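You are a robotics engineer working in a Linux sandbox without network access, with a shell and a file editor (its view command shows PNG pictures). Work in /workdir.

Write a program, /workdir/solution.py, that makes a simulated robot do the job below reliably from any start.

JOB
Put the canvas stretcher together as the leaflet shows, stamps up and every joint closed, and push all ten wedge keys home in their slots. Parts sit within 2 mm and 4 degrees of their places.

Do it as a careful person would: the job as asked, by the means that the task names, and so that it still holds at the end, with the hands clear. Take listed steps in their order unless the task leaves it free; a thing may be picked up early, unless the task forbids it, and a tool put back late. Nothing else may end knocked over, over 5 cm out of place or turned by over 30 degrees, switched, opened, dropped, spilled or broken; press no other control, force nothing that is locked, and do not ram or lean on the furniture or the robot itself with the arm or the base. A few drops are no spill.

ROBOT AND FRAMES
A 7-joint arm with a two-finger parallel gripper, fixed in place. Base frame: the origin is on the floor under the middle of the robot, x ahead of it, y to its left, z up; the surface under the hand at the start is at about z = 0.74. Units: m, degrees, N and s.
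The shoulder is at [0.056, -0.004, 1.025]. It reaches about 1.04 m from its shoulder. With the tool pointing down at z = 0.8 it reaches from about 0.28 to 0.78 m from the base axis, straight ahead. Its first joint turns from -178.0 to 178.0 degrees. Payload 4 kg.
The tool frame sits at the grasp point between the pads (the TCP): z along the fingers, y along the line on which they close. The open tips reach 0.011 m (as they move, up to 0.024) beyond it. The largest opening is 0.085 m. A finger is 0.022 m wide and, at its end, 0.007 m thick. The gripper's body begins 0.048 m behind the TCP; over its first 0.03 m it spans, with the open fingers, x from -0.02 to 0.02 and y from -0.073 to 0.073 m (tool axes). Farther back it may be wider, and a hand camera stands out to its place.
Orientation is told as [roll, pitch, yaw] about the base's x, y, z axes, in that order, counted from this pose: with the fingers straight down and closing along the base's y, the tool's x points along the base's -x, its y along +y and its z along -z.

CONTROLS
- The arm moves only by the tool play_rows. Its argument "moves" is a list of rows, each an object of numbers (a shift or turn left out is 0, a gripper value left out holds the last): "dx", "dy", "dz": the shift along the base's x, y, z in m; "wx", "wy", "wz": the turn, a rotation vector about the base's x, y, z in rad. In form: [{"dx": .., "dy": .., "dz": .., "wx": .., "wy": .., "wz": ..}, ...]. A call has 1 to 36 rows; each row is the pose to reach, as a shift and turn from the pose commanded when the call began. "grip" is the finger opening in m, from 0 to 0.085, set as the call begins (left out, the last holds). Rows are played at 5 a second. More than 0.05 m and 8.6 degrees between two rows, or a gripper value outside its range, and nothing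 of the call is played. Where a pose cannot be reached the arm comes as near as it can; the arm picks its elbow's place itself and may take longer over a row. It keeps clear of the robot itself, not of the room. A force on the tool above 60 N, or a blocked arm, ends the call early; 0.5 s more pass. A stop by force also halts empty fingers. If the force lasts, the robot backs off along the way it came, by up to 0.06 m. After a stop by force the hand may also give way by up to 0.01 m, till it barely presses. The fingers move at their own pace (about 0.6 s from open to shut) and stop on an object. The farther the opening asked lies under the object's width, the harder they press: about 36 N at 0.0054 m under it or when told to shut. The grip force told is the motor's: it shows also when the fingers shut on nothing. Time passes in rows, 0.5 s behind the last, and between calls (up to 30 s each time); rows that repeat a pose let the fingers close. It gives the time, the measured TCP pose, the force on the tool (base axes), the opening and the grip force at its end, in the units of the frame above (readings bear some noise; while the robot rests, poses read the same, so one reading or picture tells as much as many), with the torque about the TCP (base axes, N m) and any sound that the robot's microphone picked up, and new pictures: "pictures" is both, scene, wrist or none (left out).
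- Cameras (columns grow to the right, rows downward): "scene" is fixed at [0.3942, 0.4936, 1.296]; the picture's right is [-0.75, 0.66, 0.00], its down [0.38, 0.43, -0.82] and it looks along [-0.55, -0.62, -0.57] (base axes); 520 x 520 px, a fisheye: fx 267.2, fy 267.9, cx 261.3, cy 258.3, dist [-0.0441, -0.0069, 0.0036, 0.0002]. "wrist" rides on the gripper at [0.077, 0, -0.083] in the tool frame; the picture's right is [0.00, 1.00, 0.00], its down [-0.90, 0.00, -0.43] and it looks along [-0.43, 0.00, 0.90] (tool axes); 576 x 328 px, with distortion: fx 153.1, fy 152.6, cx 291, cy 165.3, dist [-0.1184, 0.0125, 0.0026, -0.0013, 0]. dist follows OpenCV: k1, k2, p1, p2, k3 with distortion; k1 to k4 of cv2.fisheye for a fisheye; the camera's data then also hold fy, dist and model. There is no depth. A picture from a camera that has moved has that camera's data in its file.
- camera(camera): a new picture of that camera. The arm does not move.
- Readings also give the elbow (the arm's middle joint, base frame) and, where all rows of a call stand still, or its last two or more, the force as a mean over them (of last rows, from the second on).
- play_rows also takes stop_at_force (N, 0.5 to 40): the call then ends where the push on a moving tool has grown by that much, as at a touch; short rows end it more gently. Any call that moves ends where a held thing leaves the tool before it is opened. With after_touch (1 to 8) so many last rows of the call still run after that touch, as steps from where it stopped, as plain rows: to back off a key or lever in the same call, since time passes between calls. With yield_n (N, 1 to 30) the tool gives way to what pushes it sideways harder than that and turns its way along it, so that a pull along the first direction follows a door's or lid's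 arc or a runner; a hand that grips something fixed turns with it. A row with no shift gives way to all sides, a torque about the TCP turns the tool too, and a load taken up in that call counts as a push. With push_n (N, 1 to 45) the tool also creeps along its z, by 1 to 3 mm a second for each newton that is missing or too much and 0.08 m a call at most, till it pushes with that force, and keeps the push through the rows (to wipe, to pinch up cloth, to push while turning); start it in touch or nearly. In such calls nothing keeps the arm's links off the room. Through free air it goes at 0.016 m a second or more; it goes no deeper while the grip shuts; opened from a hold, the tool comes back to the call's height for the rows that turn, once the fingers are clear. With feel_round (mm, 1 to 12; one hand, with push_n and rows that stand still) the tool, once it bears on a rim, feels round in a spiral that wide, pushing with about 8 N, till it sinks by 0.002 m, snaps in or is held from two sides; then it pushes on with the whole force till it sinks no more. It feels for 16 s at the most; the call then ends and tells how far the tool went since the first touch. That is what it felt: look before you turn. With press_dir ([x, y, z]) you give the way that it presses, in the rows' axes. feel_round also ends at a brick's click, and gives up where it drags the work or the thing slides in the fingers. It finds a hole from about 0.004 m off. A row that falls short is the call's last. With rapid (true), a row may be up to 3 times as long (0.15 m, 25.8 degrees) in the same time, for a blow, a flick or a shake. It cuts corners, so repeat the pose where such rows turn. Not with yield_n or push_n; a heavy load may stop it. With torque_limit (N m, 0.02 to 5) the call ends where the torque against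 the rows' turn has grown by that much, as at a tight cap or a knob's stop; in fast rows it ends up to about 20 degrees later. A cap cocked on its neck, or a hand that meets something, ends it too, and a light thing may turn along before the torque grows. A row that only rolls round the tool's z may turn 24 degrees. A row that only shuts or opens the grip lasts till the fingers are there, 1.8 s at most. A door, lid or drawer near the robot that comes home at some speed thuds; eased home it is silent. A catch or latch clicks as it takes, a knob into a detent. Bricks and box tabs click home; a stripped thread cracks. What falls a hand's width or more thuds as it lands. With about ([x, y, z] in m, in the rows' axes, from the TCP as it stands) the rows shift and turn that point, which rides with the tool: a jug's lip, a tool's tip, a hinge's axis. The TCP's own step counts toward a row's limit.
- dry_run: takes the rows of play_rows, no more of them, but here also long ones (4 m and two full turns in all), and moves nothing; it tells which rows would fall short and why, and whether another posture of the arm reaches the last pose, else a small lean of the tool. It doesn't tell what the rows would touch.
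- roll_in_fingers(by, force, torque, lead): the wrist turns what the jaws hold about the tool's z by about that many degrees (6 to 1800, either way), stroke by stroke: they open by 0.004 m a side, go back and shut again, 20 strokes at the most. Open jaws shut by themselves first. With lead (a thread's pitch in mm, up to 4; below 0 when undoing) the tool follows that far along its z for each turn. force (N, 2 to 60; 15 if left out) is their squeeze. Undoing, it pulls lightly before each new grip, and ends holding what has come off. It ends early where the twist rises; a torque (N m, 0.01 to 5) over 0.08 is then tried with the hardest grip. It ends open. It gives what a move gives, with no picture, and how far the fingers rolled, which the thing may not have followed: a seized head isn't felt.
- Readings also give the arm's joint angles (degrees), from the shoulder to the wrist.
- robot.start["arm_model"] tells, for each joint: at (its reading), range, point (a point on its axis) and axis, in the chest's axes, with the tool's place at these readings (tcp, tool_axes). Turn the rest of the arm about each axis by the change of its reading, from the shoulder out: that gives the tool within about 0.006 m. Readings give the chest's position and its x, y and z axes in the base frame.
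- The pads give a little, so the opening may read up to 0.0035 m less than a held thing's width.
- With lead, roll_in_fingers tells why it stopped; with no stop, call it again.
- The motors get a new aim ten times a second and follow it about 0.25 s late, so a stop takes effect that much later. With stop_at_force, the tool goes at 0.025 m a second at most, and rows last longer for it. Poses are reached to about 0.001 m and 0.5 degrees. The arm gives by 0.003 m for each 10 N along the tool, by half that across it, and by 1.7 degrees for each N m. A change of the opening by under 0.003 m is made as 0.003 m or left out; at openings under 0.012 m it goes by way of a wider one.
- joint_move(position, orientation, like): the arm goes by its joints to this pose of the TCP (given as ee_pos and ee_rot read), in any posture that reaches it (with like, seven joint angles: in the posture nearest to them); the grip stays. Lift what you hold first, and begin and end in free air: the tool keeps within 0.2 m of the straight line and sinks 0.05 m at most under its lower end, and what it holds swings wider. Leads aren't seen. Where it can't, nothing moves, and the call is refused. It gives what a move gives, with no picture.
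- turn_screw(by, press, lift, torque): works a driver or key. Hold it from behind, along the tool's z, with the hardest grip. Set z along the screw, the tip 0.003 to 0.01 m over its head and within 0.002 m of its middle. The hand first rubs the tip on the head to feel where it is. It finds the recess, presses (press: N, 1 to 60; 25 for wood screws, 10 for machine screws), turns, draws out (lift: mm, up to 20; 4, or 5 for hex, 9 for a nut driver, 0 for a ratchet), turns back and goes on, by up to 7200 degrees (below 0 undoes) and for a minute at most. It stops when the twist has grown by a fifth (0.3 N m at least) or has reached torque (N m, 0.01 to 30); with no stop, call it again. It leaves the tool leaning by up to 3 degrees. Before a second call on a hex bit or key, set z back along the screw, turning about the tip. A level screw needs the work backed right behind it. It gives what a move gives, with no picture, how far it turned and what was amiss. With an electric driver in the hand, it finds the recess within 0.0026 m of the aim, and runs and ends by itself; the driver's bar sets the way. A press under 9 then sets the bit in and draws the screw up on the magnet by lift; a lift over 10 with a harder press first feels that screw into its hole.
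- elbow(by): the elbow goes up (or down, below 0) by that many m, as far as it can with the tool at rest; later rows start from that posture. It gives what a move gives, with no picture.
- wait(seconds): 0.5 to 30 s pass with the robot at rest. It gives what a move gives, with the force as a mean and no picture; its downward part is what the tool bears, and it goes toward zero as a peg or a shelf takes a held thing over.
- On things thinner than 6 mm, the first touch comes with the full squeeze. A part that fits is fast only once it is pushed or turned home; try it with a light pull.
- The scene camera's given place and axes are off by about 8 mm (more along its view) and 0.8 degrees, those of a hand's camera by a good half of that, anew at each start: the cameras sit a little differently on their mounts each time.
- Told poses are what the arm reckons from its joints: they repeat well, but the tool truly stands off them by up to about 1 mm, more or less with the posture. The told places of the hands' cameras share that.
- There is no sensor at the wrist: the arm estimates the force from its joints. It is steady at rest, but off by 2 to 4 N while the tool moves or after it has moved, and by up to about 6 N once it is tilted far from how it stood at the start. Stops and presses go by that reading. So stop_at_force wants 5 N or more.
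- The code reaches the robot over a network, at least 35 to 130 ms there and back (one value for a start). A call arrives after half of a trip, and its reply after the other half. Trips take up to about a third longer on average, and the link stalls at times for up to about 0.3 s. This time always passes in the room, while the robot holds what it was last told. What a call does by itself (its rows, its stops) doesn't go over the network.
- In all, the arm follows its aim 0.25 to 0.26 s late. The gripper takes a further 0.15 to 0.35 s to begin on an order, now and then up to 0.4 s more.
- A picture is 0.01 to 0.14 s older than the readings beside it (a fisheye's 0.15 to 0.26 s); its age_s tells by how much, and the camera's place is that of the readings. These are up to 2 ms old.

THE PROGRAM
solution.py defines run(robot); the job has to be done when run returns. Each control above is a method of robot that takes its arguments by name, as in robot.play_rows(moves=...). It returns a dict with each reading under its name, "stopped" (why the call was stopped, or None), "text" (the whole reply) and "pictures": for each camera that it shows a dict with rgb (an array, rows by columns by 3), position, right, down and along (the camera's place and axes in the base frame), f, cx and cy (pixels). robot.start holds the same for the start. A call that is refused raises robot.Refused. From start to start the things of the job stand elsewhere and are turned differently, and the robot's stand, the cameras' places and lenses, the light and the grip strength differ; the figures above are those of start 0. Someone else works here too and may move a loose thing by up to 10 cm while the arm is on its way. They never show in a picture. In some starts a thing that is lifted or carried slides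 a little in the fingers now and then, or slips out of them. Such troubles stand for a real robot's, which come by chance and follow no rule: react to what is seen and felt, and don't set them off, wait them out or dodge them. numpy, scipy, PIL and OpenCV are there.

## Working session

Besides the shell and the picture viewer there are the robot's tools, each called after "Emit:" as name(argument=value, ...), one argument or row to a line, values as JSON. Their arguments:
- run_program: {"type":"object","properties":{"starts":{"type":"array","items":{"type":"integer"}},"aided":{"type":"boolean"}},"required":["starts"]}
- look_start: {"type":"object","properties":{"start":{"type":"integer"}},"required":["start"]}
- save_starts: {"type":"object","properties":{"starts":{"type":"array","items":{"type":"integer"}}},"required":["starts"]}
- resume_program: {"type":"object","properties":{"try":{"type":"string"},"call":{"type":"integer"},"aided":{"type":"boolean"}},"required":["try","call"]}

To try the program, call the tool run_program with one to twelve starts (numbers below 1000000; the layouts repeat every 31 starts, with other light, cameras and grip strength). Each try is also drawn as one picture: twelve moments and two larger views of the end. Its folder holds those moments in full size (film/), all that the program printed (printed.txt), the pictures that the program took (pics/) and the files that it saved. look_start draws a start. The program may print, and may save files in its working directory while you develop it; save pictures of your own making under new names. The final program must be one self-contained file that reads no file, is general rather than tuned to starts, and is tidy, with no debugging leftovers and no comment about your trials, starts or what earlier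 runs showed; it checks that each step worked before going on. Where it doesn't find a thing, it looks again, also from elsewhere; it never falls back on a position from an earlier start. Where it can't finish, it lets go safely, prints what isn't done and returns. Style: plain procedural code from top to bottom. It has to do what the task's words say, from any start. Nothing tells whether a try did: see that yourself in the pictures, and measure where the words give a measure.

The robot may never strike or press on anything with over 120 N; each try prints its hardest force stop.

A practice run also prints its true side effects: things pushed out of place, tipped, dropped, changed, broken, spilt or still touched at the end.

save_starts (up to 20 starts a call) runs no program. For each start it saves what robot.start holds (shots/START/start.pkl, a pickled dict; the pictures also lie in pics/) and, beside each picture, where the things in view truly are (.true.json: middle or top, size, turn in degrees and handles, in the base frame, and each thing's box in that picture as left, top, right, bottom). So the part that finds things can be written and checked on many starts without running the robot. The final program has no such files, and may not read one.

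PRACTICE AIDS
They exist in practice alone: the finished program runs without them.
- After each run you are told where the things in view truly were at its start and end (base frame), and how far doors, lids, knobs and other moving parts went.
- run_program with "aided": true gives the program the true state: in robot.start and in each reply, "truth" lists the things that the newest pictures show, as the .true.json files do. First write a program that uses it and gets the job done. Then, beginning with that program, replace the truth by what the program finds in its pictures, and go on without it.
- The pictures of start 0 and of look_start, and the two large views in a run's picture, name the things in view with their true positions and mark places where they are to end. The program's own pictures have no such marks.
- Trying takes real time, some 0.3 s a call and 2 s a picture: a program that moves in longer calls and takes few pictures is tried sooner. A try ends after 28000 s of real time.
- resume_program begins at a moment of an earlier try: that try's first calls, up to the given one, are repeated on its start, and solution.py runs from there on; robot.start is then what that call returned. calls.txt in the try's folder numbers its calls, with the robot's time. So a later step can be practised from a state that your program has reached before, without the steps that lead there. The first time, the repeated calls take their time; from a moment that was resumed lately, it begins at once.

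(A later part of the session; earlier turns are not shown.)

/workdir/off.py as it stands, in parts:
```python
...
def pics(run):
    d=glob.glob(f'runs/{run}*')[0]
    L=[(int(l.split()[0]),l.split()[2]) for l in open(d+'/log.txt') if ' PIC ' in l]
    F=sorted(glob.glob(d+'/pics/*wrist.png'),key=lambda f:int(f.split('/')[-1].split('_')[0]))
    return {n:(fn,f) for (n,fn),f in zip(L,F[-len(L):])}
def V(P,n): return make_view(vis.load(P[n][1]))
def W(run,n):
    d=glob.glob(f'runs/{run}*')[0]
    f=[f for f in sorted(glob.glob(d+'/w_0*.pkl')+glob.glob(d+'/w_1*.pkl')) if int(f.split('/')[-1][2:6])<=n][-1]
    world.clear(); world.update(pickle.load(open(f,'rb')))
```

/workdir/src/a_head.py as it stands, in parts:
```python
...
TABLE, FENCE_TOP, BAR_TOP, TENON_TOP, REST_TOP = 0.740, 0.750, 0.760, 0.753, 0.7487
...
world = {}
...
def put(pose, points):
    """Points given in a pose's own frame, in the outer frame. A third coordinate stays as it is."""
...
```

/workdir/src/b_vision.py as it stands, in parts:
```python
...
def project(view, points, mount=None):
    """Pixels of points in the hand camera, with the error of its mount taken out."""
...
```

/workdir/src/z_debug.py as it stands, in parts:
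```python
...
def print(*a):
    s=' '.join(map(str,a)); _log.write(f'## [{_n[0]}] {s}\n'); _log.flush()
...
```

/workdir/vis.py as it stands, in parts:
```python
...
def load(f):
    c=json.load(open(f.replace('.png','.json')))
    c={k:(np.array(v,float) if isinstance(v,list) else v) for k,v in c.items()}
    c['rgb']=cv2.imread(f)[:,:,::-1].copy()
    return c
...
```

```bash
cd /workdir && ls runs/029_start44 | head -60 | tr '\n' ' '; echo; grep -n "close_frame" -r runs/029_start44/log.txt | head; sed -n '/^ *193/,/^ *222/p' runs/029_start44/log.txt | cut -c1-220 | head -90; cat src/z_debug.py; cat res.py
```

```text
calls.txt film film.png log.txt pics printed.txt solution.py w_0034_build_frame.pkl w_0057_join_bar.pkl w_0097_join_bar.pkl w_0135_join_bar.pkl w_0173_close_frame.pkl w_end.pkl 
379:176 262.1 travel<grasp_bar<bring<close_frame d=[-44.8, -66.0, -111.3] [0.2594, -0.5587, 0.8054] [-0.1, -7.1, 133.5] F[-2.8, 1.1, 0.0] op0.0508 [-71, 56, -4, 61, 6, 69, 19]  
381:177 PIC picture<still_there<grasp_bar<bring<close_frame
388:180 266.2 grip<grasp_bar<bring<close_frame d=[0.0, 0.0, 0.0] [0.2564, -0.5554, 0.7658] [0.1, -6.6, 133.3] F[-3.4, -1.0, 1.0] op0.04 [-71, 58, -3, 64, 6, 63, 18]  
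390:181 267.4 shift<carry_bar<bring<close_frame d=[0.0, 0.0, 40.0] [0.2565, -0.5554, 0.8061] [0.1, -6.6, 133.3] F[-3.5, 0.1, -1.7] op0.04 [-71, 55, -5, 63, 7, 67, 18]  
392:182 273.9 travel<carry_bar<bring<close_frame d=[23.5, 386.9, -0.6] [0.2793, -0.1682, 0.8058] [0.1, -6.8, -135.2] F[-2.0, -2.2, -0.9] op0.04 [-47, 26, -22, 134, 37, 27, 37]  
409:190 285.1 travel<look_at<line_up_tenons<close_frame d=[32.5, -36.0, -29.2] [0.2711, -0.1724, 0.8975] [0.1, -0.5, 140.6] F[-2.8, -1.9, 2.0] op0.0515 [-50, 9, -12, 128, 3, 42, -3]  
411:191 PIC picture<look_at<line_up_tenons<close_frame<g
414:192 288.6 travel<grasp_bar<take_for_sliding<close_frame d=[44.9, 39.0, -92.5] [0.3159, -0.1326, 0.804] [-0.1, -6.5, -135.0] F[-2.9, 0.0, 1.8] op0.0515 [-39, 28, -23, 131, 34, 30, 31]  
416:193 PIC picture<still_there<grasp_bar<take_for_sliding<close_frame
423:196 292.6 grip<grasp_bar<take_for_sliding<close_frame d=[0.0, 0.0, 0.0] [0.3126, -0.1368, 0.7655] [0.2, -6.8, -135.2] F[-1.8, -1.1, 1.0] op0.04 [-32, 33, -14, 133, 43, 21, 24]  
193 PIC picture<still_there<grasp_bar<take_for_sliding<close_frame
   T s[0.499, -0.166, 0.75]-45/0 s[0.279, -0.387, 0.75]135/0 c[0.39, -0.276, 0.75]135/0 l[0.279, -0.169, 0.75]45/0 w[0.602, 0.053, 0.751]121/0 w[0.629, 0.008, 0.751]121/0 w[0.656, -0.036, 0.751]121/0 w[0.683, -0.081, 0.7
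## [193]   check [-0.7 -0.1 -0.2] 1.0 88
194 289.4 shift<move<grasp_bar<take_for_sliding d=[-1.4, -2.3, -16.5] [0.3137, -0.1353, 0.7879] [0.2, -6.8, -135.3] F[-1.3, -1.5, 1.4] op0.0515 [-36, 30, -19, 132, 38, 26, 28]  
   T s[0.499, -0.166, 0.75]-45/0 s[0.279, -0.387, 0.75]135/0 c[0.39, -0.276, 0.75]135/0 l[0.279, -0.169, 0.75]45/0 w[0.602, 0.053, 0.751]121/0 w[0.629, 0.008, 0.751]121/0 w[0.656, -0.036, 0.751]121/0 w[0.683, -0.081, 0.7
195 290.8 shift<feel<grasp_bar<take_for_sliding d=[-1.1, -1.5, -22.4] [0.3125, -0.1368, 0.7654] [0.2, -6.8, -135.2] F[-1.2, -1.1, 1.3] op0.0515 [-32, 33, -14, 133, 43, 21, 23]  
   T s[0.499, -0.166, 0.75]-45/0 s[0.279, -0.387, 0.75]135/0 c[0.39, -0.276, 0.75]135/0 l[0.279, -0.169, 0.75]45/0 w[0.602, 0.053, 0.751]121/0 w[0.629, 0.008, 0.751]121/0 w[0.656, -0.036, 0.751]121/0 w[0.683, -0.081, 0.7
196 292.6 grip<grasp_bar<take_for_sliding<close_frame d=[0.0, 0.0, 0.0] [0.3126, -0.1368, 0.7655] [0.2, -6.8, -135.2] F[-1.8, -1.1, 1.0] op0.04 [-32, 33, -14, 133, 43, 21, 24]  
   T s[0.499, -0.166, 0.75]-45/0 s[0.279, -0.387, 0.75]135/0 c[0.39, -0.276, 0.75]135/0 l[0.279, -0.169, 0.75]45/0 w[0.602, 0.053, 0.751]121/0 w[0.629, 0.008, 0.751]121/0 w[0.656, -0.036, 0.751]121/0 w[0.683, -0.081, 0.7
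197 293.6 shift<take_for_sliding<close_frame<g d=[-0.0, 0.1, -1.1] [0.3131, -0.1367, 0.7654] [0.1, -7.1, -135.2] F[-1.7, -0.9, 4.0] op0.04 [-32, 34, -14, 133, 42, 21, 23]  
   T s[0.499, -0.166, 0.75]-45/0 s[0.279, -0.387, 0.75]135/0 c[0.39, -0.276, 0.75]135/0 l[0.28, -0.169, 0.75]45/0 w[0.602, 0.053, 0.751]121/0 w[0.629, 0.008, 0.751]121/0 w[0.656, -0.036, 0.751]121/0 w[0.683, -0.081, 0.75
198 294.3 shift<slide_to<find_way_in<close_frame d=[4.6, -2.8, 0.0] [0.3167, -0.1393, 0.7652] [-0.1, -7.0, -135.2] F[-3.6, -1.5, 4.3] op0.04 [-33, 34, -15, 132, 42, 22, 24]  
   T s[0.499, -0.166, 0.75]-45/0 s[0.279, -0.387, 0.75]135/0 c[0.39, -0.276, 0.75]135/0 l[0.283, -0.172, 0.75]45/0 w[0.602, 0.053, 0.751]121/0 w[0.629, 0.008, 0.751]121/0 w[0.656, -0.036, 0.751]121/0 w[0.683, -0.081, 0.7
199 295.1 shift<find_way_in<close_frame<g d=[1.9, -1.0, 0.0] [0.3187, -0.1402, 0.7651] [-0.1, -6.7, -134.8] F[-4.1, -0.2, 5.9] op0.04 [-34, 34, -15, 132, 42, 22, 25]  
   T s[0.499, -0.166, 0.75]-45/0 s[0.279, -0.387, 0.75]135/0 c[0.39, -0.276, 0.75]135/0 l[0.286, -0.173, 0.75]45/0 w[0.602, 0.053, 0.751]121/0 w[0.629, 0.008, 0.751]121/0 w[0.656, -0.036, 0.751]121/0 w[0.683, -0.081, 0.7
200 295.8 shift<find_way_in<close_frame<g d=[1.2, -1.6, 0.0] [0.3211, -0.1419, 0.7652] [-0.1, -6.7, -135.2] F[-3.3, 0.2, 4.9] op0.04 [-34, 34, -16, 131, 41, 23, 25]  
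   T s[0.499, -0.166, 0.75]-45/0 s[0.279, -0.387, 0.75]135/0 c[0.39, -0.276, 0.75]135/0 l[0.288, -0.174, 0.75]45/0 w[0.602, 0.053, 0.751]121/0 w[0.629, 0.008, 0.751]121/0 w[0.656, -0.036, 0.751]121/0 w[0.683, -0.081, 0.7
201 296.8 shift<find_way_in<close_frame<g d=[0.9, -1.9, 0.0] [0.322, -0.1442, 0.7652] [0.0, -6.8, -135.0] F[-1.5, -0.1, 3.0] op0.04 [-34, 34, -16, 131, 42, 23, 26]  
   T s[0.499, -0.166, 0.75]-45/0 s[0.279, -0.387, 0.75]135/0 c[0.39, -0.276, 0.75]135/0 l[0.289, -0.177, 0.75]45/0 w[0.602, 0.053, 0.751]121/0 w[0.629, 0.008, 0.751]121/0 w[0.656, -0.036, 0.751]121/0 w[0.683, -0.081, 0.7
202 297.5 shift<find_way_in<close_frame<g d=[1.6, -1.2, 0.0] [0.3227, -0.1446, 0.765] [0.0, -6.8, -135.0] F[-3.9, -0.8, 3.5] op0.04 [-34, 34, -16, 131, 41, 23, 26]  
   T s[0.499, -0.166, 0.75]-45/0 s[0.279, -0.387, 0.75]135/0 c[0.39, -0.276, 0.75]135/0 l[0.29, -0.177, 0.75]45/0 w[0.602, 0.053, 0.751]121/0 w[0.629, 0.008, 0.751]121/0 w[0.656, -0.036, 0.751]121/0 w[0.683, -0.081, 0.75
203 298.3 shift<find_way_in<close_frame<g d=[1.4, -1.4, 0.0] [0.3242, -0.1463, 0.765] [0.0, -6.9, -135.1] F[-4.6, 0.3, 5.1] op0.04 [-34, 34, -16, 130, 41, 23, 26]  
   T s[0.499, -0.166, 0.75]-45/0 s[0.279, -0.387, 0.75]135/0 c[0.39, -0.276, 0.75]135/0 l[0.291, -0.179, 0.75]45/0 w[0.602, 0.053, 0.751]121/0 w[0.629, 0.008, 0.751]121/0 w[0.656, -0.036, 0.751]121/0 w[0.683, -0.081, 0.7
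204 299.0 shift<find_way_in<close_frame<g d=[1.4, -1.4, 0.0] [0.3253, -0.1476, 0.7651] [0.1, -6.9, -135.0] F[-3.0, -0.2, 5.4] op0.04 [-34, 35, -16, 130, 41, 23, 26]  
   T s[0.499, -0.166, 0.75]-45/0 s[0.279, -0.387, 0.75]135/0 c[0.39, -0.276, 0.75]135/0 l[0.292, -0.18, 0.75]45/0 w[0.602, 0.053, 0.751]121/0 w[0.629, 0.008, 0.751]121/0 w[0.656, -0.036, 0.751]121/0 w[0.683, -0.081, 0.75
205 300.0 shift<slide_to<find_way_in<close_frame d=[8.9, -6.5, 0.0] [0.3349, -0.1549, 0.7645] [0.0, -7.0, -135.0] F[-3.7, -1.1, 2.7] op0.04 [-36, 35, -17, 128, 40, 25, 28]  
   T s[0.499, -0.166, 0.75]-45/0 s[0.279, -0.387, 0.75]135/0 c[0.39, -0.276, 0.75]135/0 l[0.302, -0.188, 0.75]45/0 w[0.602, 0.053, 0.751]121/0 w[0.629, 0.008, 0.751]121/0 w[0.656, -0.036, 0.751]121/0 w[0.683, -0.081, 0.7
206 300.7 shift<find_way_in<close_frame<g d=[1.5, -1.4, 0.0] [0.336, -0.1561, 0.7644] [-0.1, -6.9, -135.0] F[-3.6, 0.4, 2.9] op0.04 [-36, 36, -17, 128, 40, 25, 28]  
   T s[0.499, -0.166, 0.75]-45/0 s[0.279, -0.387, 0.75]135/0 c[0.39, -0.276, 0.75]135/0 l[0.303, -0.189, 0.75]45/0 w[0.602, 0.053, 0.751]121/0 w[0.629, 0.008, 0.751]121/0 w[0.656, -0.036, 0.751]121/0 w[0.683, -0.081, 0.7
207 301.4 shift<find_way_in<close_frame<g d=[1.5, -1.3, 0.0] [0.3376, -0.1576, 0.7647] [-0.1, -6.9, -135.0] F[-5.3, -0.3, 2.5] op0.04 [-36, 36, -17, 127, 40, 26, 28]  
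   T s[0.499, -0.166, 0.75]-45/0 s[0.279, -0.387, 0.75]135/0 c[0.39, -0.276, 0.75]135/0 l[0.304, -0.19, 0.75]45/0 w[0.602, 0.053, 0.751]121/0 w[0.629, 0.008, 0.751]121/0 w[0.656, -0.036, 0.751]121/0 w[0.683, -0.081, 0.75
208 302.2 shift<find_way_in<close_frame<g d=[1.4, -1.4, 0.0] [0.3394, -0.1595, 0.7646] [0.0, -6.9, -135.0] F[-2.8, -0.9, 2.5] op0.04 [-36, 36, -17, 127, 40, 26, 29]  
   T s[0.499, -0.166, 0.75]-45/0 s[0.279, -0.387, 0.75]135/0 c[0.39, -0.276, 0.75]135/0 l[0.306, -0.192, 0.75]45/0 w[0.602, 0.053, 0.751]121/0 w[0.629, 0.008, 0.751]121/0 w[0.656, -0.036, 0.751]121/0 w[0.683, -0.081, 0.7
209 302.9 shift<find_way_in<close_frame<g d=[1.4, -1.4, 0.0] [0.34, -0.1601, 0.7646] [-0.1, -6.9, -135.0] F[-4.6, -0.4, 2.4] op0.04 [-36, 36, -17, 127, 40, 26, 29]  
   T s[0.499, -0.166, 0.75]-45/0 s[0.279, -0.387, 0.75]135/0 c[0.39, -0.276, 0.75]135/0 l[0.307, -0.193, 0.75]45/0 w[0.602, 0.053, 0.751]121/0 w[0.629, 0.008, 0.751]121/0 w[0.656, -0.036, 0.751]121/0 w[0.683, -0.081, 0.7
210 303.7 shift<find_way_in<close_frame<g d=[1.4, -1.4, 0.0] [0.3417, -0.1619, 0.7648] [0.0, -6.9, -135.0] F[-5.4, -0.9, 1.3] op0.04 [-37, 36, -17, 126, 40, 26, 29]  
   T s[0.499, -0.166, 0.75]-45/0 s[0.279, -0.387, 0.75]135/0 c[0.39, -0.276, 0.75]135/0 l[0.309, -0.195, 0.75]45/0 w[0.602, 0.053, 0.751]121/0 w[0.629, 0.008, 0.751]121/0 w[0.656, -0.036, 0.751]121/0 w[0.683, -0.081, 0.7
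211 304.4 shift<find_way_in<close_frame<g d=[1.4, -1.4, 0.0] [0.3431, -0.1631, 0.7645] [0.0, -6.9, -135.0] F[-4.6, -1.2, 2.9] op0.04 [-37, 36, -17, 126, 40, 26, 30]  
   T s[0.499, -0.166, 0.75]-45/0 s[0.279, -0.387, 0.75]135/0 c[0.39, -0.276, 0.75]135/0 l[0.31, -0.196, 0.75]45/0 w[0.602, 0.053, 0.751]121/0 w[0.629, 0.008, 0.751]121/0 w[0.656, -0.036, 0.751]121/0 w[0.683, -0.081, 0.75
212 305.7 shift<feel<press<close_frame d=[14.1, -14.2, 0.0] [0.3463, -0.1665, 0.7646] [-0.1, -6.9, -134.5] F[-4.1, -1.1, 1.5] op0.04 [-37, 36, -18, 125, 40, 27, 31] stopped in row 3: the force on the tool changed by as m
   T s[0.499, -0.166, 0.75]-45/0 s[0.279, -0.387, 0.75]135/0 c[0.39, -0.276, 0.75]135/0 l[0.314, -0.2, 0.75]46/0 w[0.602, 0.053, 0.751]121/0 w[0.629, 0.008, 0.751]121/0 w[0.656, -0.036, 0.751]121/0 w[0.683, -0.081, 0.751
213 306.4 shift<press<close_frame<g d=[-0.0, -0.0, -0.8] [0.3461, -0.1662, 0.7646] [-0.2, -6.9, -134.7] F[-4.7, -0.5, 4.2] op0.04 [-37, 36, -18, 125, 39, 27, 31]  
   T s[0.499, -0.166, 0.75]-45/0 s[0.279, -0.387, 0.75]135/0 c[0.39, -0.276, 0.75]135/0 l[0.313, -0.199, 0.75]46/0 w[0.602, 0.053, 0.751]121/0 w[0.629, 0.008, 0.751]121/0 w[0.656, -0.036, 0.751]121/0 w[0.683, -0.081, 0.7
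214 307.6 shift<feel<press<close_frame d=[10.8, -10.8, 0.0] [0.3468, -0.1674, 0.7646] [-0.2, -6.9, -134.3] F[-3.1, 0.2, 0.7] op0.04 [-38, 36, -18, 125, 39, 27, 31] stopped in row 2: the force on the tool changed by as mu
   T s[0.499, -0.166, 0.75]-45/0 s[0.279, -0.387, 0.75]135/0 c[0.39, -0.276, 0.75]135/0 l[0.314, -0.201, 0.75]46/0 w[0.602, 0.053, 0.751]121/0 w[0.629, 0.008, 0.751]121/0 w[0.656, -0.036, 0.751]121/0 w[0.683, -0.081, 0.7
215 308.3 shift<press<close_frame<g d=[-0.0, -0.0, -0.8] [0.3467, -0.1673, 0.7647] [0.2, -6.9, -134.4] F[-5.7, 0.4, 6.7] op0.04 [-37, 36, -18, 125, 40, 27, 31]  
   T s[0.499, -0.166, 0.75]-45/0 s[0.279, -0.387, 0.75]135/0 c[0.39, -0.276, 0.75]135/0 l[0.314, -0.201, 0.75]46/1 w[0.602, 0.053, 0.751]121/0 w[0.629, 0.008, 0.751]121/0 w[0.656, -0.036, 0.751]121/0 w[0.683, -0.081, 0.7
216 309.5 shift<feel<press<close_frame d=[9.9, -9.9, 0.0] [0.3472, -0.1679, 0.7645] [-0.3, -6.9, -134.0] F[-4.5, -0.4, 2.5] op0.04 [-38, 37, -18, 125, 39, 27, 32] stopped in row 2: the force on the tool changed by as muc
   T s[0.499, -0.166, 0.75]-45/0 s[0.279, -0.387, 0.75]135/0 c[0.39, -0.276, 0.75]135/0 l[0.315, -0.201, 0.75]47/0 w[0.602, 0.053, 0.751]121/0 w[0.629, 0.008, 0.751]121/0 w[0.656, -0.036, 0.751]121/0 w[0.683, -0.081, 0.7
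217 310.2 shift<press<close_frame<g d=[-0.0, -0.0, -0.8] [0.3472, -0.1678, 0.7644] [-0.2, -7.0, -134.1] F[-5.4, -0.3, 6.9] op0.04 [-37, 37, -18, 125, 39, 27, 31]  
   T s[0.499, -0.166, 0.75]-45/0 s[0.279, -0.387, 0.75]135/0 c[0.39, -0.276, 0.75]135/0 l[0.315, -0.201, 0.75]47/0 w[0.602, 0.053, 0.751]121/0 w[0.629, 0.008, 0.751]121/0 w[0.656, -0.036, 0.751]121/0 w[0.683, -0.081, 0.7
## [217] second long bar: 5.4 mm short of its place
218 311.9 shift<slide_to<close_frame<g d=[-33.2, 33.2, 0.0] [0.3176, -0.1354, 0.764] [0.6, -6.2, -135.9] F[1.0, -2.4, 7.2] op0.04 [-32, 34, -13, 133, 42, 20, 23]  
   T s[0.499, -0.166, 0.75]-45/0 s[0.279, -0.387, 0.75]135/0 c[0.39, -0.276, 0.75]135/0 l[0.284, -0.168, 0.75]44/0 w[0.602, 0.053, 0.751]121/0 w[0.629, 0.008, 0.751]121/0 w[0.656, -0.036, 0.751]121/0 w[0.683, -0.081, 0.7
219 314.0 grip<let_go<close_frame<g d=[0.0, 0.0, 0.0] [0.3177, -0.135, 0.764] [0.5, -6.2, -135.9] F[-1.4, -0.3, 1.5] op0.0496 [-32, 34, -14, 133, 42, 20, 23]  
   T s[0.499, -0.166, 0.75]-45/0 s[0.279, -0.387, 0.75]135/0 c[0.39, -0.276, 0.75]135/0 l[0.284, -0.167, 0.75]44/0 w[0.602, 0.053, 0.751]121/0 w[0.629, 0.008, 0.751]121/0 w[0.656, -0.036, 0.751]121/0 w[0.683, -0.081, 0.7
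220 315.0 shift<let_go<close_frame<g d=[2.2, 2.5, 30.0] [0.3173, -0.1318, 0.7919] [0.4, -6.6, -135.9] F[-1.3, -0.3, 1.2] op0.0496 [-35, 29, -19, 132, 37, 27, 28]  
   T s[0.499, -0.166, 0.75]-45/0 s[0.279, -0.387, 0.75]135/0 c[0.39, -0.276, 0.75]135/0 l[0.284, -0.167, 0.75]44/0 w[0.602, 0.053, 0.751]121/0 w[0.629, 0.008, 0.751]121/0 w[0.656, -0.036, 0.751]121/0 w[0.683, -0.081, 0.7
221 315.7 shift<rise<let_go<close_frame d=[0.0, 0.0, 23.1] [0.3176, -0.1315, 0.8152] [0.4, -6.6, -135.8] F[-3.7, -1.6, 0.7] op0.0496 [-39, 26, -23, 131, 32, 31, 32]  
   T s[0.499, -0.166, 0.75]-45/0 s[0.279, -0.387, 0.75]135/0 c[0.39, -0.276, 0.75]135/0 l[0.284, -0.167, 0.75]44/0 w[0.602, 0.053, 0.751]121/0 w[0.629, 0.008, 0.751]121/0 w[0.656, -0.036, 0.751]121/0 w[0.683, -0.081, 0.7
222 319.1 travel<look_at<see_bar<track_bar d=[-73.9, -2.9, 111.5] [0.2435, -0.1349, 0.9272] [0.1, -8.8, 140.2] F[-2.4, -1.8, -0.8] op0.0496 [-47, 6, -11, 126, 0, 56, -4]  


# ---------------------------------------------------------------- debug
import pickle as _pk, builtins as _b, traceback as _tb, sys as _sys
_log=open('log.txt','w'); _n=[0]
def print(*a):
    s=' '.join(map(str,a)); _log.write(f'## [{_n[0]}] {s}\n'); _log.flush()
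class _R:
    def __init__(s,r): s.r=r; s.start=r.start; s.Refused=r.Refused
    def __getattr__(s,name):
        def call(**kw):
            out=getattr(s.r,name)(**kw); _n[0]+=1
            f=_sys._getframe(1); st=[]
            while f and len(st)<5: st.append(f.f_code.co_name); f=f.f_back
            st='<'.join(x for x in st if x not in('play','<listcomp>'))
            if 'ee_pos' in out:
                m=kw.get('moves',[{}])[-1]
                _log.write(f"{_n[0]} {out['clock']} {st} d={np.round([1000*m.get(k,0) for k in('dx','dy','dz')],1).tolist()} {out['ee_pos']} {out['ee_rot']} F{out['contact_force']} op{out['opening']} {[int(j) for j in out['joint angles']]} {(out['stopped'] or '')[:60]} {out.get('sound') or ''}\n")
            else: _log.write(f'{_n[0]} PIC {st}\n')
            if out.get('truth'):
                _log.write('   T '+' '.join(f"{t['name'][0]}{t['centre']}{t['yaw']:.0f}/{t['tilt']}" for t in out['truth'] if t['name'][:4] in('long','shor','cros','wedg') and np.hypot(*(np.array(t['centre'][:2])-tcp()[:2]))<0.45)+'\n')
            return out
        return call
_run=run
def _wrap(name):
    f=globals()[name]
    def g(*a,**k):
        _pk.dump(world,open(f'w_{_n[0]:04d}_{name}.pkl','wb')); return f(*a,**k)
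    globals()[name]=g
for _k in ('build_frame','join_bar','close_frame','tighten','set_keys','set_key'):
    if _k in globals(): _wrap(_k)
def run(robot):
    try: _run(_R(robot))
    except Exception: print(_tb.format_exc()); _b.print(_tb.format_exc())
    _pk.dump(world,open('w_end.pkl','wb')); _log.close()
    _b.print(''.join([l for l in open('log.txt') if l.startswith('##')][-1:]))
import sys,base64,os
b=base64.b64encode(open(sys.argv[1],'rb').read()).decode()
body=open(sys.argv[2]).read() if os.path.exists(sys.argv[2]) else '    '+sys.argv[2]
open('/workdir/x_res.py','w').write(f"\nimport base64\ndef assemble(robot):\n    world.update(_pk.loads(base64.b64decode('{b}')))\n{body}\n")
os.system('bash /workdir/mk.sh x_res.py')
```

```bash
cd /workdir && grep "^##" runs/029_start44/log.txt | cut -c1-160 | sed -n 1,70p; ls shots | tr '\n' ' '; python - <<'E'
import json,glob
for s in sorted(glob.glob('shots/*'),key=lambda s:int(s.split('/')[1])):
    for f in glob.glob(s+'/pics/*scene*.true.json'):
        d=json.load(open(f))
        d=d if isinstance(d,list) else d.get('things',d)
        print(s,[ (t['name'],t.get('size'),t.get('centre'),t.get('yaw')) for t in d if 'fence' in t['name']])
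E
```

```text
## [4]   fence score 0.85 [ 0.602 -0.24  -2.374]
## [20]   fence score 0.87 [ 0.598 -0.236 -2.339]
## [32] camera mount [-0.0027  0.0021 -0.0003  0.0055  0.0085 -0.0026  0.093 ] 3388 0.15
## [32]   fence score 0.87 [ 0.602 -0.24  -2.374]
## [34]   fence [ 4.6 -4.2  0. ] 0.95
## [34]   fence [0. 0. 0.] 0.96
## [34] bench [ 0.5971 -0.2377 -2.3568] leaflet [-0.077  0.323  0.036] 10 keys
## [36]   long bar at [ 0.4595 -0.3467 -2.3552] edges 1.00 stamp -0.71
## [38]   check [ 0.   0.1 -0.1] 1.0 70
## [57]   long bar at [ 0.4594 -0.347  -2.3559] edges 1.00 stamp -0.72
## [57] first long bar: -0.4 and 0.1 mm from the corner, 0.05 degrees
## [59]   short bar at [ 0.5192 -0.066  -0.4597] edges 1.00 stamp -0.47
## [61]   check [-0.6  0.2 -0.2] 1.0 64
## [73]   short bar at [ 0.4457 -0.1424 -0.7814] edges 1.00 stamp -0.46
## [75] first long bar: -0.3 and 0.1 mm from the corner, 0.09 degrees
## [77]   check [-0.4 -0.3 -0.1] 0.98 66
## [94] left bar: -0.5 mm short of its place
## [99]   short bar at [ 0.2972 -0.3341  0.4424] edges 1.00 stamp 0.52
## [101]   check [ 0.5  0.3 -0. ] 1.0 64
## [113]   short bar at [ 0.2369 -0.3482  2.3557] edges 1.00 stamp 0.56
## [117]   check [ 0.3  0.4 -0.1] 0.97 65
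## [132] right bar: -0.6 mm short of its place
## [137]   cross bar at [0.6776 0.1027 2.0706] edges 1.00 stamp 1.00
## [139]   check [-0.9  0.1 -0.1] 0.88 52
## [151]   cross bar at [ 0.3635 -0.2534 -0.7852] edges 1.00 stamp -1.00
## [155]   check [-0.5 -0.1 -0.3] 0.88 34
## [170] middle bar: -0.5 mm short of its place
## [175]   long bar at [ 0.2552 -0.5542 -0.815 ] edges 1.00 stamp -0.66
## [177]   check [-0.  -0.1 -0.2] 1.0 66
## [189]   long bar at [ 0.2795 -0.1696  0.783 ] edges 1.00 stamp 0.63
## [191] tenons at 18.6, 173.5 and 331.1 mm
## [193]   check [-0.7 -0.1 -0.2] 1.0 88
## [217] second long bar: 5.4 mm short of its place
## [223]   long bar at [ 0.2842 -0.1674  0.7736] edges 1.00 stamp 0.63
## [225] tenons at 18.6, 173.6 and 331.2 mm
## [227]   check [-0.5 -0.2 -0.2] 0.99 88
## [249] second long bar: 6.5 mm short of its place
## [255]   long bar at [ 0.2812 -0.1672  0.7772] edges 1.00 stamp 0.64
## [257] tenons at 18.6, 173.6 and 331.3 mm
## [259]   check [-0.6 -0.4 -0.1] 1.0 88
## [283] second long bar: 5.6 mm short of its place
## [289]   long bar at [ 0.2814 -0.166   0.7705] edges 1.00 stamp 0.64
## [291] tenons at 19.0, 173.8 and 331.7 mm
## [293]   check [-0.2 -0.2 -0.1] 1.0 88
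## [316] second long bar: 7.1 mm short of its place
## [322]   long bar at [ 0.2839 -0.1663  0.7849] edges 1.00 stamp 0.62
## [324] tenons at 18.5, 173.5 and 331.2 mm
## [326]   check [-0.2 -0.2 -0.1] 1.0 88
## [348] second long bar: 6.6 mm short of its place
## [352] not done: the second long bar would not go onto the tenons; 4 of 5 bars are joined and 0 of 10 keys are in
0 1 10 11 12 13 14 15 2 3 4 5 6 7 8 9 shots/0 []
shots/1 []
shots/2 []
shots/3 []
shots/4 []
shots/5 []
shots/6 []
shots/7 []
shots/8 []
shots/9 []
shots/10 []
shots/11 []
shots/12 []
shots/13 []
shots/14 []
shots/15 []
```

```bash
cd /workdir && cat off.py; cat crop.py; ls runs/029_start44/pics | head -80 | tr '\n' ' '; grep -n "def fence_edges" -A16 src/b_vision.py; grep -n "def project" -A14 src/b_vision.py
```

```text
import sys,glob,pickle,re
exec(''.join(open(f'src/{n}.py').read() for n in ('a_head','b_vision','c_motion','d_job','e_keys')))
import vis
def pics(run):
    d=glob.glob(f'runs/{run}*')[0]
    L=[(int(l.split()[0]),l.split()[2]) for l in open(d+'/log.txt') if ' PIC ' in l]
    F=sorted(glob.glob(d+'/pics/*wrist.png'),key=lambda f:int(f.split('/')[-1].split('_')[0]))
    return {n:(fn,f) for (n,fn),f in zip(L,F[-len(L):])}
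def V(P,n): return make_view(vis.load(P[n][1]))
def W(run,n):
    d=glob.glob(f'runs/{run}*')[0]
    f=[f for f in sorted(glob.glob(d+'/w_0*.pkl')+glob.glob(d+'/w_1*.pkl')) if int(f.split('/')[-1][2:6])<=n][-1]
    world.clear(); world.update(pickle.load(open(f,'rb')))
from off import *
P=pics(sys.argv[1]); ims=[]
for n in sys.argv[2:]:
    im=cv2.imread(P[int(n)][1])[20:190,206:376]; im=cv2.resize(im,None,fx=2.6,fy=2.6,interpolation=cv2.INTER_CUBIC); cv2.putText(im,n,(5,20),0,0.7,(0,255,255),2); ims.append(im)
while len(ims)%3: ims.append(ims[0]*0)
cv2.imwrite('v/w.png',np.vstack([np.hstack(ims[i:i+3]) for i in range(0,len(ims),3)]))
000_scene.json 000_scene.png 000_wrist.json 000_wrist.png 003_wrist.json 003_wrist.png 005_wrist.json 005_wrist.png 008_wrist.json 008_wrist.png 010_wrist.json 010_wrist.png 012_wrist.json 012_wrist.png 015_wrist.json 015_wrist.png 017_wrist.json 017_wrist.png 019_wrist.json 019_wrist.png 022_wrist.json 022_wrist.png 024_wrist.json 024_wrist.png 027_wrist.json 027_wrist.png 029_wrist.json 029_wrist.png 032_wrist.json 032_wrist.png 034_wrist.json 034_wrist.png 037_wrist.json 037_wrist.png 039_wrist.json 039_wrist.png 042_wrist.json 042_wrist.png 044_wrist.json 044_wrist.png 046_wrist.json 046_wrist.png 069_wrist.json 069_wrist.png 072_wrist.json 072_wrist.png 074_wrist.json 074_wrist.png 089_wrist.json 089_wrist.png 091_wrist.json 091_wrist.png 093_wrist.json 093_wrist.png 118_wrist.json 118_wrist.png 121_wrist.json 121_wrist.png 134_wrist.json 134_wrist.png 137_wrist.json 137_wrist.png 139_wrist.json 139_wrist.png 161_wrist.json 161_wrist.png 163_wrist.json 163_wrist.png 177_wrist.json 177_wrist.png 179_wrist.json 179_wrist.png 181_wrist.json 181_wrist.png 203_wrist.json 203_wrist.png 205_wrist.json 205_wrist.png 219_wrist.json 219_wrist.png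 312:def fence_edges():
313-    a, b, w, z = FENCE_LONG - 0.01, FENCE_SHORT - 0.01, FENCE_WIDTH, FENCE_TOP
314-    return edges([(0, 0, a, 0, z), (a, w, -w, w, z), (-w, w, -w, -b, z), (0, -b, 0, 0, z)], 0.004)
315-
316-
317-def find_edges(view, pose, shape, colour, reach, oblique):
318-    """For each sample of the shape, the steepest fall of the colour within reach pixels, going outward.
319-
320-    An edge whose side face the camera sees is less sure and gets the weight oblique."""
321-    points = put(pose, shape[:, :3])
322-    outward = put((0, 0, pose[2]), np.c_[shape[:, 3:], np.zeros(len(shape))])
323-    pixels = project(view, points)
324-    along = project(view, points + 1e-4 * np.cross(UP, outward)) - pixels
325-    normal = along[:, ::-1] * (1, -1) / (np.linalg.norm(along, axis=1, keepdims=True) + 1e-12)
326-    normal *= np.sign((normal * (project(view, points + 1e-4 * outward) - pixels)).sum(1))[:, None]
327-    offsets = np.arange(-reach - 1, reach + 1.01, 0.25)
328-    probe = pixels[:, None] + offsets[None, :, None] * normal[:, None]
16:def project(view, points, mount=None):
17-    """Pixels of points in the hand camera, with the error of its mount taken out."""
18-    mount = world['mount'] if mount is None else mount
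19-    d = (points - camera_place(view, mount)) @ view['axes'] @ Rotation.from_rotvec(mount[3:6]).as_matrix()
20-    z = np.maximum(d[..., 2], 1e-3)
21-    a, b = np.clip(d[..., 0] / z, -3, 3), np.clip(d[..., 1] / z, -3, 3)
22-    k1, k2, p1, p2, k3 = view['dist']
23-    r2 = a * a + b * b
24-    g = 1 + r2 * (k1 + r2 * (k2 + r2 * k3))
25-    return np.stack([a * g + 2 * p1 * a * b + p2 * (r2 + 2 * a * a),
26-                     b * g + p1 * (r2 + 2 * b * b) + 2 * p2 * a * b], -1) * view['f'] + view['c']
27-
28-
29-def in_sight(view, pixels, past_fingers=False):
30-    """Which pixels lie in the picture and are not hidden by the fingers."""
```

```bash
cd /workdir && cat > t1.py <<'E'
from off import *
P=pics('029_start44'); W('029_start44',173)
v=V(P,191); im=cv2.imread(P[191][1])
pts=put(world['bench'],np.array([(0,-0.205,FENCE_TOP),(-0.024,-0.205,FENCE_TOP),(0,-0.21,FENCE_TOP),(0,-0.2,BAR_TOP),(0.04,-0.2,BAR_TOP),(0,-0.24,TENON_TOP)]))
px=project(v,pts); c=px[0].astype(int); print(px)
S=8; x0,y0=max(0,c[0]-50),max(0,c[1]-45)
cr=cv2.resize(im[y0:y0+90,x0:x0+110],None,fx=S,fy=S,interpolation=cv2.INTER_CUBIC)
for p in px: cv2.circle(cr,tuple(((p-(x0,y0)+0.5)*S).astype(int)),3,(0,0,255),-1)
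cv2.imwrite('v/w.png',cr)
E
python t1.py
```

```text
[[172.28128532  89.52974056]
 [158.59574362  89.59064213]
 [172.65763998  92.98051639]
 [167.31386632  86.01598511]
 [192.74072221  86.20904458]
 [173.92384721 113.28946638]]
```

View /workdir/v/w.png

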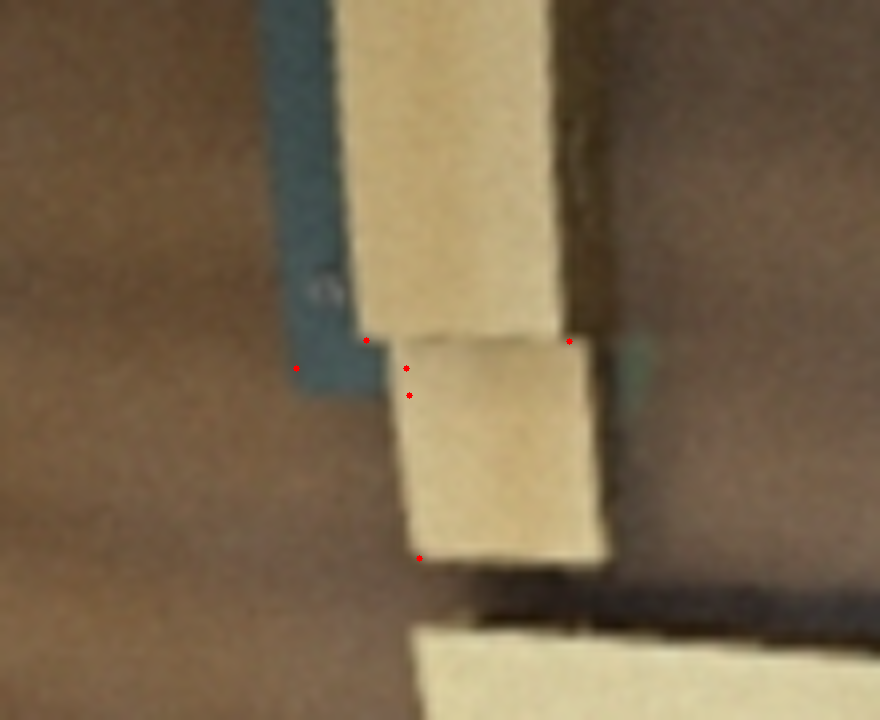

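```bash
cd /workdir && cat > t1.py <<'E'
from off import *
P=pics('029_start44'); W('029_start44',173)
n=34
v=V(P,n); im=cv2.imread(P[n][1])
pts=put(world['bench'],np.array([(0.315,0,FENCE_TOP),(0.315,0.024,FENCE_TOP),(0.32,0.012,FENCE_TOP),(0.31,0.012,FENCE_TOP)]))
px=project(v,pts); c=px[0].astype(int); print(px)
S=8; x0,y0=max(0,c[0]-40),max(0,c[1]-30)
cr=cv2.resize(im[y0:y0+50,x0:x0+70],None,fx=S,fy=S,interpolation=cv2.INTER_CUBIC)
for p in px: cv2.circle(cr,tuple(((p-(x0,y0)+0.5)*S).astype(int)),3,(0,0,255),-1)
cv2.imwrite('v/w.png',cr)
E
python t1.py; grep -v "^   T" runs/029_start34/log.txt | awk '/^59[7-9]|^60[0-9]|^61[0-2]|^## \[(59[7-9]|60[0-9])/' | cut -c1-230; grep -h "first long bar:" runs/029*/log.txt | awk '{print $6}' | tr '\n' ' '; echo; grep -h "tenons at" runs/029*/log.txt | cut -d' ' -f5- | tr '\n' ';'
```

```text
[[382.04426785  97.51491858]
 [385.84664017  82.18850765]
 [386.7062549   90.51221393]
 [381.19202695  89.30881057]]
597 834.7 shift<rise<let_go<insert_key d=[0.0, 0.0, 8.2] [0.4757, -0.3341, 0.8147] [0.0, 0.3, -135.1] F[0.3, -1.8, 0.4] op0.0265 [-42, 44, -6, 85, 5, 49, 79]  
598 835.7 travel<look_at<key_error<seat_key d=[-44.3, -56.0, -2.7] [0.4321, -0.39, 0.812] [0.0, -0.1, -128.7] F[0.4, -1.8, 0.4] op0.0265 [-51, 45, -8, 84, 7, 50, 91]  
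599 PIC picture<look_at<key_error<seat_key<set_key
## [599]   key -0.6 mm short of home, 0.5 mm aside, 0.9 degrees
## [599] key 9
600 836.7 shift<rise<look_at<see_key d=[0.0, 0.0, 3.0] [0.4314, -0.39, 0.8151] [0.0, -0.3, -128.8] F[-0.2, -1.6, 0.2] op0.0265 [-51, 45, -8, 84, 7, 50, 91]  
601 840.7 travel<look_at<see_key<set_key d=[-400.3, -315.5, 14.8] [0.0312, -0.7053, 0.8293] [0.1, 17.5, 165.5] F[0.5, -0.5, 2.0] op0.0265 [-100, 66, -3, 36, -14, 76, 88]  
602 PIC picture<look_at<see_key<set_key<g
## [602]   key at [ 0.1297 -0.7314  1.2411  0.7487] shape 0.93 edges 0.98 over 0.00 
## [602]   hold [ 3.142  0.16  -0.006] 
603 844.8 travel<grasp_key<set_key<g d=[98.5, -26.2, -24.3] [0.1312, -0.7313, 0.8048] [0.0, 9.0, 71.4] F[-0.6, -1.2, 1.3] op0.0323 [-75, 67, 25, 38, -21, 68, -17]  
604 846.3 shift<move<grasp_key<set_key d=[-2.4, -2.8, -16.8] [0.1283, -0.7345, 0.789] [-0.1, 9.0, 70.8] F[-0.6, -1.5, 1.1] op0.0323 [-76, 69, 25, 38, -21, 67, -18]  
605 847.5 shift<feel<grasp_key<set_key d=[-0.2, -1.8, -15.3] [0.1276, -0.7367, 0.774] [-0.1, 9.0, 70.8] F[-0.1, -1.6, 3.6] op0.0323 [-76, 70, 25, 37, -22, 66, -18]  
606 848.8 grip<grasp_key<set_key<g d=[0.0, 0.0, 0.0] [0.1273, -0.7375, 0.7795] [-0.2, 9.0, 70.9] F[0.8, -1.2, 2.8] op0.0 [-76, 70, 25, 37, -21, 67, -17] stopped in row 1: the force on the tool passed its limit at  
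## [606]   stopped: stopped in row 1: the force on the tool passed its limit at 60 N (the readings are from after the stop); the commanded pose is now the measured one
## [606]   the key is not between the fingers
607 850.8 grip<let_go<grasp_key<set_key d=[0.0, 0.0, 0.0] [0.1277, -0.7383, 0.7795] [0.0, 9.3, 70.8] F[-0.6, -1.4, 1.2] op0.0321 [-76, 70, 25, 37, -21, 66, -18]  
608 851.9 shift<let_go<grasp_key<set_key d=[1.6, 4.6, 30.0] [0.1286, -0.7334, 0.81] [0.0, 9.3, 70.8] F[0.7, -1.8, 0.8] op0.0321 [-75, 67, 25, 38, -21, 69, -18]  
609 852.7 shift<rise<let_go<grasp_key d=[0.0, 0.0, 5.0] [0.129, -0.7334, 0.8149] [0.0, 9.3, 70.8] F[0.6, -1.7, 0.0] op0.0321 [-76, 67, 25, 37, -21, 69, -18]  
610 854.3 travel<look_at<see_key<set_key d=[-6.8, 78.6, 2.1] [0.1224, -0.6548, 0.8173] [-0.1, 0.3, 95.6] F[0.1, -1.9, 1.3] op0.0321 [-77, 59, 18, 51, -17, 70, 9]  
611 PIC picture<look_at<see_key<set_key<g
612 857.5 travel<grasp_key<set_key<g d=[-22.5, -69.8, -12.3] [0.0993, -0.7248, 0.805] [-0.1, 18.2, 159.5] F[0.8, -1.4, 1.4] op0.058 [-95, 68, -4, 37, -14, 70, 78]  
-0.6 -0.2 -0.3 -0.5 -0.9 -1.9 -0.7 -0.3 -0.2 -0.0 -0.5 -0.4 0.2 0.2 -0.6 0.0 -0.8 -0.8 -0.4 -0.3 0.2 0.3 0.1 -0.4 -0.1 
18.5, 174.1 and 332.5 mm;18.5, 174.1 and 331.6 mm;18.0, 173.6 and 328.6 mm;18.1, 175.0 and 330.5 mm;18.9, 174.1 and 330.6 mm;19.4, 173.9 and 330.2 mm;20.0, 175.4 and 331.4 mm;19.2, 174.4 and 332.6 mm;18.4, 175.1 and 330.4 mm;18.6, 173.5 and 331.1 mm;18.6, 173.6 and 331.2 mm;18.6, 173.6 and 331.3 mm;19.0, 173.8 and 331.7 mm;18.5, 173.5 and 331.2 mm;18.7, 175.3 and 330.6 mm;18.0, 173.8 and 331.6 mm;
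```

View /workdir/v/w.png

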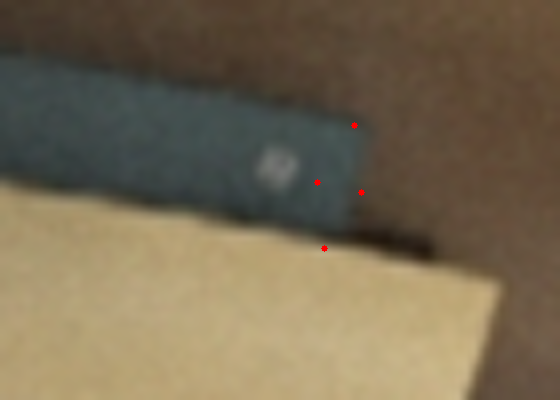

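```bash
cd /workdir && grep -A1 -E "^60[3-9] |^61[0-2] " runs/029_start34/log.txt | grep "^   T" | grep -o "w\[0\.1[0-9]*, -0\.7[^ ]* [^ ]* " | tr '\n' ' '; echo; grep -i -h "force\|hard" runs/029_start34/printed.txt | head; grep -h "hold \[" runs/029*/log.txt | cut -d' ' -f5- | sort | uniq -c | sort -rn | head -20; python crop.py 029_start34 602 611; cat ed.py
```

```text
w[0.129, -0.731, 0.751]-19/0  w[0.129, -0.731, 0.751]-19/0  w[0.178, -0.748, 0.751]-19/0  w[0.129, -0.731, 0.751]-20/0  w[0.178, -0.748, 0.751]-20/0  w[0.12, -0.731, 0.751]-20/0  w[0.18, -0.751, 0.751]-20/0  w[0.116, -0.73, 0.751]-20/0  w[0.18, -0.751, 0.751]-20/0  w[0.116, -0.73, 0.751]-20/0  w[0.18, -0.751, 0.751]-20/0  w[0.116, -0.73, 0.751]-20/0  w[0.18, -0.751, 0.751]-20/0  w[0.116, -0.73, 0.751]-20/0  w[0.18, -0.751, 0.751]-20/0  w[0.116, -0.73, 0.751]-20/0  w[0.18, -0.751, 0.751]-20/0  w[0.116, -0.73, 0.751]-20/0  w[0.18, -0.751, 0.751]-20/0  
    116 hold [ 0.     0.    -0.015] 
      3 hold [-1.571  0.32   0.   ] 
      3 hold [-1.571  0.24   0.   ] 
      3 hold [-1.571  0.16   0.   ] 
      2 hold [1.571 0.24  0.   ] 
      2 hold [1.571 0.16  0.   ] 
      2 hold [1.571 0.08  0.   ] 
      2 hold [-1.571  0.08   0.   ] 
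      1 hold [3.142e+00 2.400e-01 3.000e-03] 
      1 hold [-1.571  0.4    0.   ] 
      1 hold [ 3.142  0.4   -0.006] leaning
      1 hold [ 3.142  0.24  -0.021] 
      1 hold [ 3.142  0.16  -0.006] 
def sub(f,a,b,n=1):
    s=open(f).read(); assert a in s,(f,a); open(f,'w').write(s.replace(a,b,n))
def rep(f,name,nxt,new):
    s=open(f).read(); i=s.index('def '+name+'('); j=s.index('def '+nxt+'(',i) if nxt else len(s)
    open(f,'w').write(s[:i]+new.strip('\n')+('\n\n\n' if nxt else '\n')+s[j:])
h,v,m,d,e,r,z=[f'src/{n}.py' for n in ('a_head','b_vision','c_motion','d_job','e_keys','f_run','z_debug')]
```

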